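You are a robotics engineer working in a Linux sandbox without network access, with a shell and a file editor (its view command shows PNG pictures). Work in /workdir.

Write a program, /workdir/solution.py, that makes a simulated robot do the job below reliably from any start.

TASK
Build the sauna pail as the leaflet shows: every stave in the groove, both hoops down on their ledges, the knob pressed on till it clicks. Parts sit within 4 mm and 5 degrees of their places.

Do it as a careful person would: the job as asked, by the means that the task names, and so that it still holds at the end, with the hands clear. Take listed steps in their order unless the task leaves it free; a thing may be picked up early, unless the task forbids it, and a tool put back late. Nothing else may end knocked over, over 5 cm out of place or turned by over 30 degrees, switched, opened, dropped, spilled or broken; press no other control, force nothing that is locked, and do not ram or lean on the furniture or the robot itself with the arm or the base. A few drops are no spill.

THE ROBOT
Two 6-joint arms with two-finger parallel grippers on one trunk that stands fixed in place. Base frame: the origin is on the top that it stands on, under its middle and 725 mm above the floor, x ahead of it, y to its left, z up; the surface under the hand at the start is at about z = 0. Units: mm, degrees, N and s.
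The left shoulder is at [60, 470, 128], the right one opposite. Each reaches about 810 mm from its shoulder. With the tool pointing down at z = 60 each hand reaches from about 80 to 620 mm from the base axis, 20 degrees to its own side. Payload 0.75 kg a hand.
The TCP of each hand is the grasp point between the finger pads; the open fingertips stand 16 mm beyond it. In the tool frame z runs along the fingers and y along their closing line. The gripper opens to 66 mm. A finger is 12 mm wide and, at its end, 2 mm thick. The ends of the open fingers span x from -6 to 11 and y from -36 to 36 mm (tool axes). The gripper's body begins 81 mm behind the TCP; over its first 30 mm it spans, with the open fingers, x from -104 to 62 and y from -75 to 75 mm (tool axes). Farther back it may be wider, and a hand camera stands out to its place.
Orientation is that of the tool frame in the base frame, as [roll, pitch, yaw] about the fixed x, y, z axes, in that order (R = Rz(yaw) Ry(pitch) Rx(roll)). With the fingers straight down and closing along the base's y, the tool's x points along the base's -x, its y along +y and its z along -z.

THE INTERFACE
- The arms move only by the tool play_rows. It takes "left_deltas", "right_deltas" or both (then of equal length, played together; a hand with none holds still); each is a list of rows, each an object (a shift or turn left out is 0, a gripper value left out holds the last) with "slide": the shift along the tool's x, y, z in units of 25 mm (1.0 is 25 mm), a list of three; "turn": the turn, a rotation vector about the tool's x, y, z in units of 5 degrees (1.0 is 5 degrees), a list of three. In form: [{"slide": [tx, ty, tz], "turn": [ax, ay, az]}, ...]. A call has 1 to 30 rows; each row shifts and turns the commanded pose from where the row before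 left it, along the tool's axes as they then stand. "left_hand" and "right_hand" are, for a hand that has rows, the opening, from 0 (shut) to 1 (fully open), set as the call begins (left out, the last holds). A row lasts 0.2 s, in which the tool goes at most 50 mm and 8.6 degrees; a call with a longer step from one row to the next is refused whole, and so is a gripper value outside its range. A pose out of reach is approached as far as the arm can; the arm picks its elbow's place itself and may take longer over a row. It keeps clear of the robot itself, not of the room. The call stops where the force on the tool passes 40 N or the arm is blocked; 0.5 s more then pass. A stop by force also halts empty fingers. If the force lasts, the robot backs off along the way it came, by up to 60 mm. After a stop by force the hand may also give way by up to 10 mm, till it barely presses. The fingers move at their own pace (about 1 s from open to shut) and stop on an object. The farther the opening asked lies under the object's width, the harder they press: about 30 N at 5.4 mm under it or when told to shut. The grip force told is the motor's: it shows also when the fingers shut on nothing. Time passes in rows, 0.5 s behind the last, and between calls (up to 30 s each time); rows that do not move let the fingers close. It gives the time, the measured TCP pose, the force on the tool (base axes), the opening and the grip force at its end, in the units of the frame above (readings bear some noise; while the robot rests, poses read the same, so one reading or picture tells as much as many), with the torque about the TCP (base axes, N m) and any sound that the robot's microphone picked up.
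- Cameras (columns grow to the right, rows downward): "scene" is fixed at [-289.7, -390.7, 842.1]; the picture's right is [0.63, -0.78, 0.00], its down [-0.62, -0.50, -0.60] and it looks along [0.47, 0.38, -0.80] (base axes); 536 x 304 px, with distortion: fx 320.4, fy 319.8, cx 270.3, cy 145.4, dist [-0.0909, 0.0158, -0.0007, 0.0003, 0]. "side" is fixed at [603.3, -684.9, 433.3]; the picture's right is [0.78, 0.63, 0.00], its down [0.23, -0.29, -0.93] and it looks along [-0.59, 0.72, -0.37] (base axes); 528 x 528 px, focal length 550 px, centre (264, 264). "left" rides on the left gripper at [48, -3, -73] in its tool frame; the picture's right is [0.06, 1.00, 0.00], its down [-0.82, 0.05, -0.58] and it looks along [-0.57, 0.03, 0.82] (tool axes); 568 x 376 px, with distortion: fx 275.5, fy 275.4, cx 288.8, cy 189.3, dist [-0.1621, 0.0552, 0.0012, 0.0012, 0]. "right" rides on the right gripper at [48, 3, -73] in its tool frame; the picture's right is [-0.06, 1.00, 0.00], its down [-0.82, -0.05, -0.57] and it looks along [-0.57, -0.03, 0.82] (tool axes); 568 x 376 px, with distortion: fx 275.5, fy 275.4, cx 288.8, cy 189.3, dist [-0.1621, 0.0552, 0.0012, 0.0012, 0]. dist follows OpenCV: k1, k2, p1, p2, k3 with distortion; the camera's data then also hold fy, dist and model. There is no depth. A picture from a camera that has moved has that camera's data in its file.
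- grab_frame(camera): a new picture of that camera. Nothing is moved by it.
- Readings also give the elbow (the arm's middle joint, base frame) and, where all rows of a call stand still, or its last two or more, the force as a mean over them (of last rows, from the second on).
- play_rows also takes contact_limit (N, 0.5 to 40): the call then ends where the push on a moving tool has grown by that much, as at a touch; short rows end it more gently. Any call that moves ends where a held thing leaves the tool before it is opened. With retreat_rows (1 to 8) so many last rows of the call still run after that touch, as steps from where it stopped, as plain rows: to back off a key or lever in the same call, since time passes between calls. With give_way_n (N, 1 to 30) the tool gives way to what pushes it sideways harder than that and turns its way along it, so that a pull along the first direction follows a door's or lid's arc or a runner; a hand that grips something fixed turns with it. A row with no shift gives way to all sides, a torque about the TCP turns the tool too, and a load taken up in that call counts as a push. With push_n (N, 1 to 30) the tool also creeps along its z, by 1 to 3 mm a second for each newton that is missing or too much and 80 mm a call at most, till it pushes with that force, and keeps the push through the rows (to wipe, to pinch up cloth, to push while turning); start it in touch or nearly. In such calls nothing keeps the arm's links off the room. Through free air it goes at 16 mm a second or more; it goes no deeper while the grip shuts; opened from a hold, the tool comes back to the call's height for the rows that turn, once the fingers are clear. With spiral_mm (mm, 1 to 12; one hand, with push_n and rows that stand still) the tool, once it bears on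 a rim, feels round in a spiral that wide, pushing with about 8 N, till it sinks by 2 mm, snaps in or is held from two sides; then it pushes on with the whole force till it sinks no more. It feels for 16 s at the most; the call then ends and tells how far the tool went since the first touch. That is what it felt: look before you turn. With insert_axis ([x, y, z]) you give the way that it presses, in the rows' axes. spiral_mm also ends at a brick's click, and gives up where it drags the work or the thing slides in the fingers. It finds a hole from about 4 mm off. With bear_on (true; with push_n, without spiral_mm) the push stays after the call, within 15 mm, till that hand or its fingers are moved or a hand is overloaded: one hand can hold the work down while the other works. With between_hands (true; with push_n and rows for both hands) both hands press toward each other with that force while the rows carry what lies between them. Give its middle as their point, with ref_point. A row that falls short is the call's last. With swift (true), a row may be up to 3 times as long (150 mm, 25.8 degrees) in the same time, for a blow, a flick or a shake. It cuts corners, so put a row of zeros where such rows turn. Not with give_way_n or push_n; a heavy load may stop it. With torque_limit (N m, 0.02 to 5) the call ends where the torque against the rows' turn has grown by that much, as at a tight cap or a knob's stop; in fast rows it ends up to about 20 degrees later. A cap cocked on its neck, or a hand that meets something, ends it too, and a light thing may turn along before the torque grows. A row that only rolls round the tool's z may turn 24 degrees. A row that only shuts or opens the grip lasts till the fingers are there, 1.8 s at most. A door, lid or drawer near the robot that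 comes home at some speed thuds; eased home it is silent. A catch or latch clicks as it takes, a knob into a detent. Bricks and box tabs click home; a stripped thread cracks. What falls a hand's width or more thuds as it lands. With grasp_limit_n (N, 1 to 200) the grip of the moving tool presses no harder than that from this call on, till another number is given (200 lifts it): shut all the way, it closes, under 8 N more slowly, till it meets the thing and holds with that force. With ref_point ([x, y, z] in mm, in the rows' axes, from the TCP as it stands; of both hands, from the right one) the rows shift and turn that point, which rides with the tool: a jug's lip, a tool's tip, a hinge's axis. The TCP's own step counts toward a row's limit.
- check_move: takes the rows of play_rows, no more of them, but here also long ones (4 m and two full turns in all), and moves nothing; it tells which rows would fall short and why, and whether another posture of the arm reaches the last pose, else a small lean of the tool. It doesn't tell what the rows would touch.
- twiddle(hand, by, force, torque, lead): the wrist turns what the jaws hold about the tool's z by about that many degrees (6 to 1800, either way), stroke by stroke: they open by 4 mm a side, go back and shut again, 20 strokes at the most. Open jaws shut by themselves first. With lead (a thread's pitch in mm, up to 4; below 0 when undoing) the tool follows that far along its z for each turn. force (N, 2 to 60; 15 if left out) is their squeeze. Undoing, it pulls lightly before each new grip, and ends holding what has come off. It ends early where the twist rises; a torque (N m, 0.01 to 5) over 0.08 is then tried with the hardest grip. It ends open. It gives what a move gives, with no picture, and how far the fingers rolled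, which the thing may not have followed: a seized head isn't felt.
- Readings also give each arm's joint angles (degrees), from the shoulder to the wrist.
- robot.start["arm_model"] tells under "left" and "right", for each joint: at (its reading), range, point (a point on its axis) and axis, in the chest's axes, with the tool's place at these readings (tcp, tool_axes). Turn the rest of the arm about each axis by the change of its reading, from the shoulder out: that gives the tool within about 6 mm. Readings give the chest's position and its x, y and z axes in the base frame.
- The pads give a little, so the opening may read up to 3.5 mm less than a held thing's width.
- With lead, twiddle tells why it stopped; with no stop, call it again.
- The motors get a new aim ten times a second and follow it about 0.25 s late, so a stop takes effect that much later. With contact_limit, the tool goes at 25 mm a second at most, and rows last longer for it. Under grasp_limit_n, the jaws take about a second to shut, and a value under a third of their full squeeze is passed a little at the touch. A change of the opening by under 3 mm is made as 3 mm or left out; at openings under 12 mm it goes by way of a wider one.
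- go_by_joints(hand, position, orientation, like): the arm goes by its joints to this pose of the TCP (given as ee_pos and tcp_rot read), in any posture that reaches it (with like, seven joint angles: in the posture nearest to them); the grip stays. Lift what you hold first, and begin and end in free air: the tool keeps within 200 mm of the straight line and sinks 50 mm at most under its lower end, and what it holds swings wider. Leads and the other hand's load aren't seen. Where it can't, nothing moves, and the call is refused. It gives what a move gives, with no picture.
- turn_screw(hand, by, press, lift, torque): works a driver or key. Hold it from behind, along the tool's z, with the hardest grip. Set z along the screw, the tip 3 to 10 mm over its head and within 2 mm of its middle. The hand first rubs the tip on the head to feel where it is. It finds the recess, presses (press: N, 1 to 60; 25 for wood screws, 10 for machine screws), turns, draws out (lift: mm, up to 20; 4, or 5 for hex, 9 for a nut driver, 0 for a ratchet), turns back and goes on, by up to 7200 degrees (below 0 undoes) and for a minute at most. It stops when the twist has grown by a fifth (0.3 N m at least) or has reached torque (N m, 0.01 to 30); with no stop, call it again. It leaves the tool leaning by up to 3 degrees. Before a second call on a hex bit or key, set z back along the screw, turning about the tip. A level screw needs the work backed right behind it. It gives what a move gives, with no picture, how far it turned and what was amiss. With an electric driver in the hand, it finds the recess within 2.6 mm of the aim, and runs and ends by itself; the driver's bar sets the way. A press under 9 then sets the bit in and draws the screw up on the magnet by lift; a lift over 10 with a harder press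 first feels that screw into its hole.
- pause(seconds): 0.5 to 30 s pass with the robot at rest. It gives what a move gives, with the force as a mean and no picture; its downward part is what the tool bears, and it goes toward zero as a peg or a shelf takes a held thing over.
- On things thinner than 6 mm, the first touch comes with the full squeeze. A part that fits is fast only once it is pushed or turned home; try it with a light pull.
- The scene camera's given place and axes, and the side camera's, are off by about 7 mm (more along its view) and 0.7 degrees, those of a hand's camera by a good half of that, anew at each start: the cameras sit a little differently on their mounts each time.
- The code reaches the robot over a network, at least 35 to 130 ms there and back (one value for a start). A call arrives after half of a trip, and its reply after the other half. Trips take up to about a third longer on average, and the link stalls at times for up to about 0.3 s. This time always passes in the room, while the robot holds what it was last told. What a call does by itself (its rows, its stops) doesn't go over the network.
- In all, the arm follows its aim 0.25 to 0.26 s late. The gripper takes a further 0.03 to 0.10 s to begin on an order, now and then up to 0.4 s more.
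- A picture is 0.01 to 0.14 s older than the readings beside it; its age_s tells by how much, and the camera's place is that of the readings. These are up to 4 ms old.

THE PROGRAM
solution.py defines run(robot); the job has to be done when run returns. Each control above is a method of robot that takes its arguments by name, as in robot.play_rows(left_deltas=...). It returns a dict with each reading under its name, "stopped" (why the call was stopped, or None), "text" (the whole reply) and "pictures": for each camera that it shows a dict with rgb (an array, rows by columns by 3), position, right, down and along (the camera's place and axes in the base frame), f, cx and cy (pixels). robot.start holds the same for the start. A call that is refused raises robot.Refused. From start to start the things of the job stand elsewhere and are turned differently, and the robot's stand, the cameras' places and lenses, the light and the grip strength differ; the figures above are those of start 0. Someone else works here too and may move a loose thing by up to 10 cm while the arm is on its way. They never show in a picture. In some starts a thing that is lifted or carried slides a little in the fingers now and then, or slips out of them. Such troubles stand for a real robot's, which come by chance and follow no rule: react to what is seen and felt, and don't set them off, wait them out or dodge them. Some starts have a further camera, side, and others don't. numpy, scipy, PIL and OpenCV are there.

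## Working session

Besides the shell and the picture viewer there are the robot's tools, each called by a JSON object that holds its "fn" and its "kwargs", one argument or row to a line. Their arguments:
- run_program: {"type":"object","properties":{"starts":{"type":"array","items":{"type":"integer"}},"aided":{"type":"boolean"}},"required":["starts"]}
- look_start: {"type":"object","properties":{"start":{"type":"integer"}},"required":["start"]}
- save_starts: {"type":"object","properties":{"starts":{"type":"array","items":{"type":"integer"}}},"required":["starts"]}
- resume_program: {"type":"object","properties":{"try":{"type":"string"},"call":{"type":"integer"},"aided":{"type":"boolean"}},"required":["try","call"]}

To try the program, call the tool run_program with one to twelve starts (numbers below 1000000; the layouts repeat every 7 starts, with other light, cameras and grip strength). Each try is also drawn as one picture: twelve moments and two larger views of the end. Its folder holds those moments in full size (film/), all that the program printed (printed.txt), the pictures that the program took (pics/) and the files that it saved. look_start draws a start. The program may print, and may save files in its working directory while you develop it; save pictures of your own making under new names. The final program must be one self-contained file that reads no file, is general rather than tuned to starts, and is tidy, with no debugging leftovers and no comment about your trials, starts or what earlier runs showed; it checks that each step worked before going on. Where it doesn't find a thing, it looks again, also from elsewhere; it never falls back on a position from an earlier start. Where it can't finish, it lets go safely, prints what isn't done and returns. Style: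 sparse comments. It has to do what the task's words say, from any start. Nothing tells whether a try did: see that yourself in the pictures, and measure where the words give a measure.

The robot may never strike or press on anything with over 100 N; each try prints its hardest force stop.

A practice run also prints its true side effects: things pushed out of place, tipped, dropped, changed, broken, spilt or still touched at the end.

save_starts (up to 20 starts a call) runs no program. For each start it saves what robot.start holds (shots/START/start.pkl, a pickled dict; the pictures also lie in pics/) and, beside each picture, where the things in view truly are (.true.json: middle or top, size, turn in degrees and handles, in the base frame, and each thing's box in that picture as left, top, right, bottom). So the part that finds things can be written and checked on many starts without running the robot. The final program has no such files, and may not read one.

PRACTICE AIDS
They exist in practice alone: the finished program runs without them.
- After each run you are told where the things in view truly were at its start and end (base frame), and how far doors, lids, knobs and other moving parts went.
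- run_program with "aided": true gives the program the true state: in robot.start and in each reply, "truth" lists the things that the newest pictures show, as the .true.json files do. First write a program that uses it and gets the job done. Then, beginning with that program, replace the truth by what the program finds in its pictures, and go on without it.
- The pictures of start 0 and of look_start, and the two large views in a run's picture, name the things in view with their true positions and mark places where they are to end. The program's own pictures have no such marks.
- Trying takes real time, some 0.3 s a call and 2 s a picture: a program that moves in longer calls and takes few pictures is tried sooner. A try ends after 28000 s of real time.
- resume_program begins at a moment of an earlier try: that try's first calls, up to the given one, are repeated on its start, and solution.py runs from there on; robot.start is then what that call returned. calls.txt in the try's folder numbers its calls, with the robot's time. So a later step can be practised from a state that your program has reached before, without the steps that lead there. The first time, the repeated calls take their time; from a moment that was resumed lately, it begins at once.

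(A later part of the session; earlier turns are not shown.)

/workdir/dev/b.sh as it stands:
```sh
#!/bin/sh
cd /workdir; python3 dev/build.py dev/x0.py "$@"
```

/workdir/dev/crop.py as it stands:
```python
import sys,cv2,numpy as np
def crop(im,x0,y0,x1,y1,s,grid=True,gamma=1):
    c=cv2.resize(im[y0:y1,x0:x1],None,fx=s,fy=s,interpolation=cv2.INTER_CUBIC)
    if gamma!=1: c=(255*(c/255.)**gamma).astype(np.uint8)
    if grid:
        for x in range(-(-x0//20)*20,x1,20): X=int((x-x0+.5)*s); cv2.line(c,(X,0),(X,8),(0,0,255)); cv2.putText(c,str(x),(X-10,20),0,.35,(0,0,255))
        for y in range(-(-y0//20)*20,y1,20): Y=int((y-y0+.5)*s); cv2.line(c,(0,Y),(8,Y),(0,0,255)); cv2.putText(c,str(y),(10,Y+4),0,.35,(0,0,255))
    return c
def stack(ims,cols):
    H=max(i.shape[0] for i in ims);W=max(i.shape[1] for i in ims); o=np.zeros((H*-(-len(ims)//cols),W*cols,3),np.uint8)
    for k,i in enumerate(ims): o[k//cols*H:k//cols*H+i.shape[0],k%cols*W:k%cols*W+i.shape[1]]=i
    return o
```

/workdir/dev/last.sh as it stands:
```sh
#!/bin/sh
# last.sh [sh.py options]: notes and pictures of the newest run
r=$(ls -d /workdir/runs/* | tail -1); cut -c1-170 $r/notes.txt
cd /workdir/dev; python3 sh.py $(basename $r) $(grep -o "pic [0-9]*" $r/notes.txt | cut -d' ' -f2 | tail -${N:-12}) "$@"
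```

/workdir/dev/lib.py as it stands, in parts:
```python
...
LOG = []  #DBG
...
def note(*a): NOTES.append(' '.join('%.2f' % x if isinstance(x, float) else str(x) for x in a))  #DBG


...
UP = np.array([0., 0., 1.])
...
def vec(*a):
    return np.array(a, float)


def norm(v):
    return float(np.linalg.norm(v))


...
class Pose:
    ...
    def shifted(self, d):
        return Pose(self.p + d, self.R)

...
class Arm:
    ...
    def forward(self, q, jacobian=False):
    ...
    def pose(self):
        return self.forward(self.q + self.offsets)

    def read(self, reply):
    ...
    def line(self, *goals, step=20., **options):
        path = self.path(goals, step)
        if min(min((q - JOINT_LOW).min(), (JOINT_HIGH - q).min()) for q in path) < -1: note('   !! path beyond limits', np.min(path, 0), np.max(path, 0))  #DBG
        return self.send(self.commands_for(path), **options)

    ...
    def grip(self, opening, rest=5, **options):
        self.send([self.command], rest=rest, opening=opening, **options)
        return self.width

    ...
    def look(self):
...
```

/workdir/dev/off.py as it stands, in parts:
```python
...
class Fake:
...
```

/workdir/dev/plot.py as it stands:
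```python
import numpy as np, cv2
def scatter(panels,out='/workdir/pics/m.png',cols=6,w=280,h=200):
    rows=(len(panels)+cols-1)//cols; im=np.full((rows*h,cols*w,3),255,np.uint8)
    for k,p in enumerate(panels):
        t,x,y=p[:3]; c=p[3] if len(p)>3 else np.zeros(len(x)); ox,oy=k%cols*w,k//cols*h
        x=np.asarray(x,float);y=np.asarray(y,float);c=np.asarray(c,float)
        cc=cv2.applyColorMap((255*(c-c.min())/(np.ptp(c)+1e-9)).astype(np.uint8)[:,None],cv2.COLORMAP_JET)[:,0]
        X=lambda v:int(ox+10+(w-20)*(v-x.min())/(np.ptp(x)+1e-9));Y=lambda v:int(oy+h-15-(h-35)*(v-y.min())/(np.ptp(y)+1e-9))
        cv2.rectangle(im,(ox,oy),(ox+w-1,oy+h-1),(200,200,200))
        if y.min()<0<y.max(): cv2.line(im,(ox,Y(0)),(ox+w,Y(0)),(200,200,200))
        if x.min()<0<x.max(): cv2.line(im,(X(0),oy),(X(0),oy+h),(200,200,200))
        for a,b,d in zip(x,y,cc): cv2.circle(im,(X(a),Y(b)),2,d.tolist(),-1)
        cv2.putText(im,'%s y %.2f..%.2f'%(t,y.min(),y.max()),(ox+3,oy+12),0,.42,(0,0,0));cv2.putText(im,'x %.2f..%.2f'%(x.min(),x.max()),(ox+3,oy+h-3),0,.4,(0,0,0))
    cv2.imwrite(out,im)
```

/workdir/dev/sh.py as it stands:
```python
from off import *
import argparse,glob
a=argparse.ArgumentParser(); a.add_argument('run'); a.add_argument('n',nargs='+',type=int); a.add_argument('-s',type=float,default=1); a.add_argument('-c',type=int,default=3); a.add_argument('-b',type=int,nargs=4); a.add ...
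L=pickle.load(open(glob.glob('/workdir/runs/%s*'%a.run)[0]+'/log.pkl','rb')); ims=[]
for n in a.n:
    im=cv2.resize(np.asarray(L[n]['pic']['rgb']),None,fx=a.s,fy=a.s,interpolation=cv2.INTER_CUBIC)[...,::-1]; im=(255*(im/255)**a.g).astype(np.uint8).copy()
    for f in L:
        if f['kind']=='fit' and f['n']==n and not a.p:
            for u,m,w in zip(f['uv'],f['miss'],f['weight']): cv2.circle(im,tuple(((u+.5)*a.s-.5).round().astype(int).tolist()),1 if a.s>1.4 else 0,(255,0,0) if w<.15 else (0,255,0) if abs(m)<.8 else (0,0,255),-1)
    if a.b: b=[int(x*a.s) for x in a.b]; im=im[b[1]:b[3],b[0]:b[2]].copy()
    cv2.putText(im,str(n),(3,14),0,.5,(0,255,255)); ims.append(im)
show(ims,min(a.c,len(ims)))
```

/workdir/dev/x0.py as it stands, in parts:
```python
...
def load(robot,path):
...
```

View /workdir/pics/m.png

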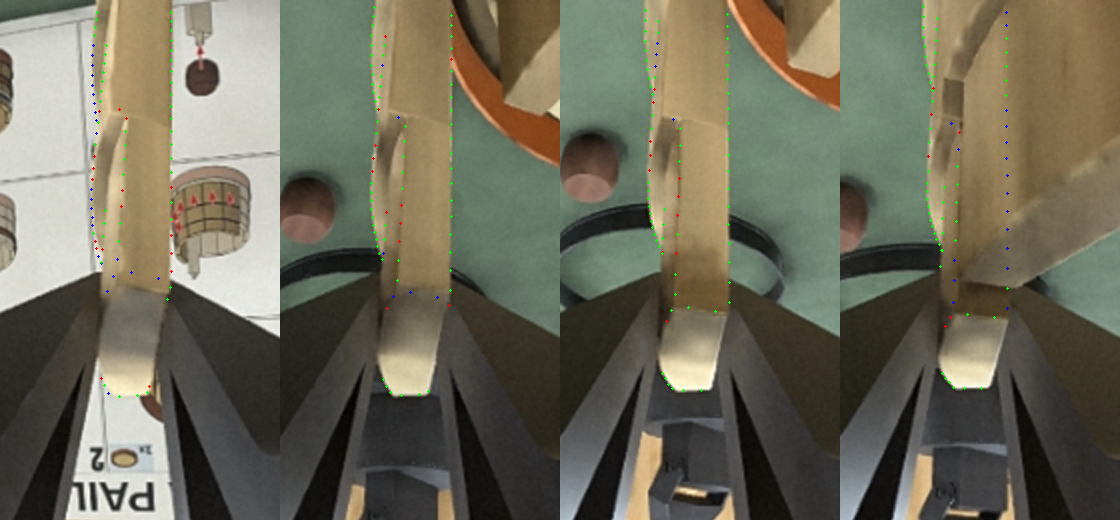

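```bash
cd /workdir/dev; cat > t9.py <<'E'
from off import *
L=pickle.load(open('/workdir/runs/018_start1/log.pkl','rb'))
J=load(Fake(1),'/workdir/runs/018_start1/state_ready.pkl')
out=[]; last=None
for i,e in enumerate(L):
    if e['kind']=='truth': T=e['truth']
    if e['kind']=='move':
        arm=J.left if e['h']=='left' else J.right; w=e['rep'][e['h']+'_width']
        if 6<w<11:
            p=arm.forward(e['q']+arm.offsets).p
            s=[t for t in T if 'stave' in t['name']]
            if not s: continue
            s=min(s,key=lambda t:norm(np.array(t['centre'][:2])-p[:2]))
            if last is None or i-last>14: out.append([i])
            last=i
            out[-1].append(round(p[2]-s['foot_top_z'][0]))
for o in out: print(o[0],o[1:16])
E
python3 t9.py
```

```text
Traceback (most recent call last):
  File "/workdir/dev/t9.py", line 3, in <module>
    J=load(Fake(1),'/workdir/runs/018_start1/state_ready.pkl')
      ^^^^
NameError: name 'load' is not defined. Did you mean: 'float'?
```

```bash
cd /workdir/dev; cat >> off.py <<'E'
exec(open('/workdir/dev/x0.py').read())
E
python3 t9.py
```

```text
143 [160, 160, 160, 160, 160, 160, 160, 160, 160, 160, 160, 160, 160]
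204 [122, 123, 123, 123, 123, 124, 124, 123, 123, 123, 123, 123, 123, 123]
268 [123, 123, 123, 124, 124, 123, 123, 123, 123, 123, 123, 123, 123]
332 [123, 123, 123, 124, 124, 123, 123, 123, 123, 123, 123, 123, 123, 123]
396 [121, 122, 121, 121, 121, 122, 121, 121, 122, 121, 121, 120, 121]
458 [123, 134, 134, 135, 134, 135, 135, 134, 134, 134, 134, 134, 134, 134, 133]
578 [121, 121, 121, 123, 122, 123, 123, 123, 123, 123, 122, 122, 122]
640 [121, 122, 121, 122, 123, 122, 123, 122, 122, 123, 122, 122, 122, 123, 121]
756 [122, 122, 122, 123, 123, 123, 123, 123, 123, 123, 123, 123, 123, 123]
820 [121, 120, 121, 122, 121, 121, 122, 121, 122, 121, 122, 121, 122]
882 [121, 122, 122, 123, 122, 122, 122, 122, 123, 122, 123, 123, 122, 122]
946 [120, 121, 120, 122, 122, 121, 122, 121, 122, 122, 121, 121, 122]
```

```bash
cd /workdir; cut -c1-150 runs/021_start1/notes.txt; cat > dev/x7.py <<'E'

SHIFT=(0,3,0)
def run(robot):
    J=load(robot,'/workdir/runs/021_start1/state_down.pkl'); L,R=J.arms
    def tr(tag):
        T=[e for e in LOG if e['kind']=='truth'][-1]['truth']
        note(tag,[(t['centre'],t['tilt'],t['foot_top_z']) for t in T if t['name'] in('copper hoop','pail bottom')])
    R.look(); tr('before')
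    L.line(L.pose.shifted(vec(*SHIFT)),rest=3); tr('shifted')
    L.grip(14); tr('released')
    L.line(L.pose.shifted(60*UP),rest=3); tr('after'); R.look()
E
dev/b.sh dev/x7.py
```

```text
   pic 3 right call 450
   wall 0.62 178 [243.3  -26.74 134.38] [ 0.03  0.11 16.59] +- [0.13 0.25 0.21]
   pic 8 right call 452
   wall 0.83 239 [243.2  -26.75 134.27] [ 0.1   0.03 16.19] +- [0.15 0.27 0.24]
   hoop 0.70 121 [  0.4    1.97 157.67] tilt [ 2.78 -0.   -0.  ] +- [0.4  0.14 0.34]
   pic 14 right call 454
   wall 0.64 185 [243.19 -26.27 133.98] [ 0.14  0.05 16.32] +- [0.18 0.28 0.25]
   hoop 0.80 160 [  1.1   -0.64 137.4 ] tilt [ 1.53  0.2  -0.  ] +- [0.31 0.12 0.28]
     inch [-0. -0. -4.] -> [ 0.43 -0.2   0.45] [0.16 0.1  0.03]
     inch [-0. -0. -5.] -> [-0.09  0.19  1.26] [0.13 0.1  0.04]
     inch [-0. -0. -4.] -> [-0.55  0.14  2.54] [0.02 0.04 0.08]
   pic 26 right call 459
   wall 0.72 209 [243.42 -26.36 134.26] [ 0.1   0.08 16.29] +- [0.13 0.24 0.22]
   hoop 0.71 119 [  0.01   0.92 128.66] tilt [ 1.3   0.07 -0.  ] +- [0.33 0.13 0.29]
saved down call 459
   pic 32 right call 461
   wall 0.90 260 [243.5  -25.73 133.59] [ 0.17  0.09 16.18] +- [0.12 0.23 0.21]
   hoop 0.33 3 [-0.28  0.2  68.21] tilt [ 1.66 -1.26 -0.01] +- [0.78 1.17 3.76]
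   pic 40 left call 464
   wall 0.98 246 [242.72 -25.53 134.42] [ 0.    0.01 16.47] +- [0.09 0.26 0.24]
   hoop 0.68 13 [ 0.11 -0.13 66.45] tilt [-0.48  1.6   0.  ] +- [0.63 1.09 2.29]
   pic 44 right call 465
   wall 0.95 277 [243.5  -25.77 133.69] [ 0.13  0.09 16.26] +- [0.12 0.23 0.21]
   hoop 0.87 13 [ 0.29  0.38 70.12] tilt [0.66 0.87 0.  ] +- [0.49 0.85 2.64]
saved copper call 465
```

{"fn": "resume_program", "kwargs": {
  "try": "021_start1",
  "call": 459,
  "aided": true
}}

```text
start 1: the program ran to its end; ended at 686 s after 5 calls; force stops 0; side effects: none; picture: runs/026_start1/film.png
truly, at the start (base frame, mm): pail bottom middle [207.0, -26.0, 16.0], turned -95.0 degrees; handle stave middle [319.0, 233.0, 111.0], turned -106.0 degrees; stave middle [306.0, 185.0, 76.0], turned -106.0 degrees; stave middle [292.0, 137.0, 76.0], turned -106.0 degrees; stave middle [261.0, 249.0, 76.0], turned -106.0 degrees; stave middle [248.0, 201.0, 76.0], turned -106.0 degrees; stave middle [234.0, 153.0, 76.0], turned -106.0 degrees; stave middle [323.0, -232.0, 76.0], turned -93.0 degrees; stave middle [321.0, -282.0, 76.0], turned -93.0 degrees; stave middle [319.0, -332.0, 76.0], turned -93.0 degrees; stave middle [263.0, -229.0, 76.0], turned -93.0 degrees; stave middle [261.0, -279.0, 76.0], turned -93.0 degrees; stave middle [259.0, -329.0, 76.0], turned -93.0 degrees; copper hoop middle [73.0, 193.0, 9.0], turned -90.0 degrees; black hoop middle [71.0, -279.0, 9.0], turned -100.0 degrees; grip knob middle [67.0, -137.0, 14.0], turned -73.0 degrees
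truly, at the end (base frame, mm): pail bottom middle [246.0, -22.0, 16.0], turned -74.0 degrees; handle stave middle [325.0, 2.0, 105.0], turned 16.0 degrees; stave middle [166.0, -1.0, 70.0], turned 166.0 degrees; stave middle [266.0, 58.0, 70.0], turned 76.0 degrees; stave middle [186.0, 36.0, 70.0], turned 135.0 degrees; stave middle [223.0, 57.0, 70.0], turned 106.0 degrees; stave middle [303.0, 38.0, 70.0], turned 47.0 degrees; stave middle [227.0, -104.0, 70.0], turned -104.0 degrees; stave middle [307.0, -79.0, 70.0], turned -44.0 degrees; stave middle [327.0, -41.0, 70.0], turned -14.0 degrees; stave middle [165.0, -44.0, 70.0], turned -164.0 degrees; stave middle [188.0, -83.0, 70.0], turned -134.0 degrees; stave middle [270.0, -102.0, 70.0], turned -74.0 degrees; copper hoop middle [246.0, -23.0, 73.0], turned -5.0 degrees; black hoop middle [71.0, -279.0, 9.0], turned -100.0 degrees; grip knob middle [67.0, -137.0, 14.0], turned -73.0 degrees
```

```bash
cd /workdir; N=2 dev/last.sh -c 2 -s 1.5 -b 130 0 450 240
```

```text
   pic 1 right call 460
before [([246.0, -22.0, 16.0], 0, [0.0, 32.0]), ([245.0, -24.0, 139.0], 1, [129.0, 149.0])]
shifted [([246.0, -22.0, 16.0], 0, [0.0, 32.0]), ([245.0, -21.0, 136.0], 1, [125.0, 147.0])]
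released [([246.0, -22.0, 16.0], 0, [0.0, 32.0]), ([246.0, -23.0, 73.0], 0, [64.0, 82.0])]
after [([246.0, -22.0, 16.0], 0, [0.0, 32.0]), ([246.0, -23.0, 73.0], 0, [64.0, 82.0])]
   pic 9 right call 464
```

```bash
cd /workdir; sed -i 's/^SHIFT=.*/SHIFT=(-2.5,0,0)/' dev/x7.py; dev/b.sh dev/x7.py
```

```text
(no output)
```

{"fn": "resume_program", "kwargs": {
  "try": "021_start1",
  "call": 459,
  "aided": true
}}

```text
start 1: the program ran to its end; ended at 686 s after 5 calls; force stops 0; side effects: none; picture: runs/027_start1/film.png
truly, at the start (base frame, mm): pail bottom middle [207.0, -26.0, 16.0], turned -95.0 degrees; handle stave middle [319.0, 233.0, 111.0], turned -106.0 degrees; stave middle [306.0, 185.0, 76.0], turned -106.0 degrees; stave middle [292.0, 137.0, 76.0], turned -106.0 degrees; stave middle [261.0, 249.0, 76.0], turned -106.0 degrees; stave middle [248.0, 201.0, 76.0], turned -106.0 degrees; stave middle [234.0, 153.0, 76.0], turned -106.0 degrees; stave middle [323.0, -232.0, 76.0], turned -93.0 degrees; stave middle [321.0, -282.0, 76.0], turned -93.0 degrees; stave middle [319.0, -332.0, 76.0], turned -93.0 degrees; stave middle [263.0, -229.0, 76.0], turned -93.0 degrees; stave middle [261.0, -279.0, 76.0], turned -93.0 degrees; stave middle [259.0, -329.0, 76.0], turned -93.0 degrees; copper hoop middle [73.0, 193.0, 9.0], turned -90.0 degrees; black hoop middle [71.0, -279.0, 9.0], turned -100.0 degrees; grip knob middle [67.0, -137.0, 14.0], turned -73.0 degrees
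truly, at the end (base frame, mm): pail bottom middle [246.0, -22.0, 16.0], turned -74.0 degrees; handle stave middle [325.0, 1.0, 105.0], turned 16.0 degrees; stave middle [166.0, -1.0, 70.0], turned 166.0 degrees; stave middle [266.0, 58.0, 70.0], turned 75.0 degrees; stave middle [187.0, 36.0, 70.0], turned 136.0 degrees; stave middle [223.0, 57.0, 70.0], turned 105.0 degrees; stave middle [303.0, 37.0, 70.0], turned 46.0 degrees; stave middle [227.0, -103.0, 70.0], turned -104.0 degrees; stave middle [306.0, -80.0, 70.0], turned -43.0 degrees; stave middle [327.0, -41.0, 70.0], turned -13.0 degrees; stave middle [165.0, -44.0, 70.0], turned -164.0 degrees; stave middle [188.0, -83.0, 70.0], turned -134.0 degrees; stave middle [270.0, -102.0, 70.0], turned -74.0 degrees; copper hoop middle [246.0, -22.0, 73.0], turned -6.0 degrees; black hoop middle [71.0, -279.0, 9.0], turned -100.0 degrees; grip knob middle [67.0, -137.0, 14.0], turned -73.0 degrees
```

```bash
cd /workdir; N=2 dev/last.sh -c 2 -s 1.5 -b 130 0 450 240;  sed -i 's/^SHIFT=.*/SHIFT=(1,5.5,0)/' dev/x7.py; dev/b.sh dev/x7.py
```

```text
   pic 1 right call 460
before [([246.0, -22.0, 16.0], 0, [0.0, 32.0]), ([245.0, -24.0, 139.0], 1, [129.0, 149.0])]
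shifted [([246.0, -22.0, 16.0], 0, [0.0, 32.0]), ([243.0, -24.0, 139.0], 1, [128.0, 149.0])]
released [([246.0, -22.0, 16.0], 0, [0.0, 32.0]), ([246.0, -22.0, 73.0], 0, [64.0, 82.0])]
after [([246.0, -22.0, 16.0], 0, [0.0, 32.0]), ([246.0, -22.0, 73.0], 0, [64.0, 82.0])]
   pic 9 right call 464
```

{"fn": "resume_program", "kwargs": {
  "try": "021_start1",
  "call": 459,
  "aided": true
}}

```text
start 1: the program ran to its end; ended at 686 s after 5 calls; force stops 0; side effects: none; picture: runs/028_start1/film.png
truly, at the start (base frame, mm): pail bottom middle [207.0, -26.0, 16.0], turned -95.0 degrees; handle stave middle [319.0, 233.0, 111.0], turned -106.0 degrees; stave middle [306.0, 185.0, 76.0], turned -106.0 degrees; stave middle [292.0, 137.0, 76.0], turned -106.0 degrees; stave middle [261.0, 249.0, 76.0], turned -106.0 degrees; stave middle [248.0, 201.0, 76.0], turned -106.0 degrees; stave middle [234.0, 153.0, 76.0], turned -106.0 degrees; stave middle [323.0, -232.0, 76.0], turned -93.0 degrees; stave middle [321.0, -282.0, 76.0], turned -93.0 degrees; stave middle [319.0, -332.0, 76.0], turned -93.0 degrees; stave middle [263.0, -229.0, 76.0], turned -93.0 degrees; stave middle [261.0, -279.0, 76.0], turned -93.0 degrees; stave middle [259.0, -329.0, 76.0], turned -93.0 degrees; copper hoop middle [73.0, 193.0, 9.0], turned -90.0 degrees; black hoop middle [71.0, -279.0, 9.0], turned -100.0 degrees; grip knob middle [67.0, -137.0, 14.0], turned -73.0 degrees
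truly, at the end (base frame, mm): pail bottom middle [246.0, -22.0, 16.0], turned -74.0 degrees; handle stave middle [325.0, 1.0, 105.0], turned 16.0 degrees; stave middle [166.0, -1.0, 70.0], turned 166.0 degrees; stave middle [266.0, 58.0, 70.0], turned 75.0 degrees; stave middle [187.0, 36.0, 70.0], turned 136.0 degrees; stave middle [223.0, 58.0, 70.0], turned 105.0 degrees; stave middle [303.0, 37.0, 70.0], turned 46.0 degrees; stave middle [228.0, -103.0, 70.0], turned -103.0 degrees; stave middle [307.0, -79.0, 70.0], turned -43.0 degrees; stave middle [327.0, -41.0, 70.0], turned -14.0 degrees; stave middle [166.0, -44.0, 70.0], turned -165.0 degrees; stave middle [188.0, -82.0, 70.0], turned -134.0 degrees; stave middle [270.0, -102.0, 70.0], turned -74.0 degrees; copper hoop middle [245.0, -22.0, 73.0], turned -7.0 degrees; black hoop middle [71.0, -279.0, 9.0], turned -100.0 degrees; grip knob middle [67.0, -137.0, 14.0], turned -73.0 degrees
```

```bash
cd /workdir; N=2 dev/last.sh -c 2 -s 1.5 -b 130 0 450 240
```

```text
   pic 1 right call 460
before [([246.0, -22.0, 16.0], 0, [0.0, 32.0]), ([245.0, -24.0, 139.0], 1, [129.0, 149.0])]
shifted [([246.0, -22.0, 16.0], 0, [0.0, 32.0]), ([247.0, -18.0, 136.0], 1, [125.0, 147.0])]
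released [([246.0, -22.0, 16.0], 0, [0.0, 32.0]), ([245.0, -22.0, 73.0], 0, [64.0, 82.0])]
after [([246.0, -22.0, 16.0], 0, [0.0, 32.0]), ([245.0, -22.0, 73.0], 0, [64.0, 82.0])]
   pic 9 right call 464
```

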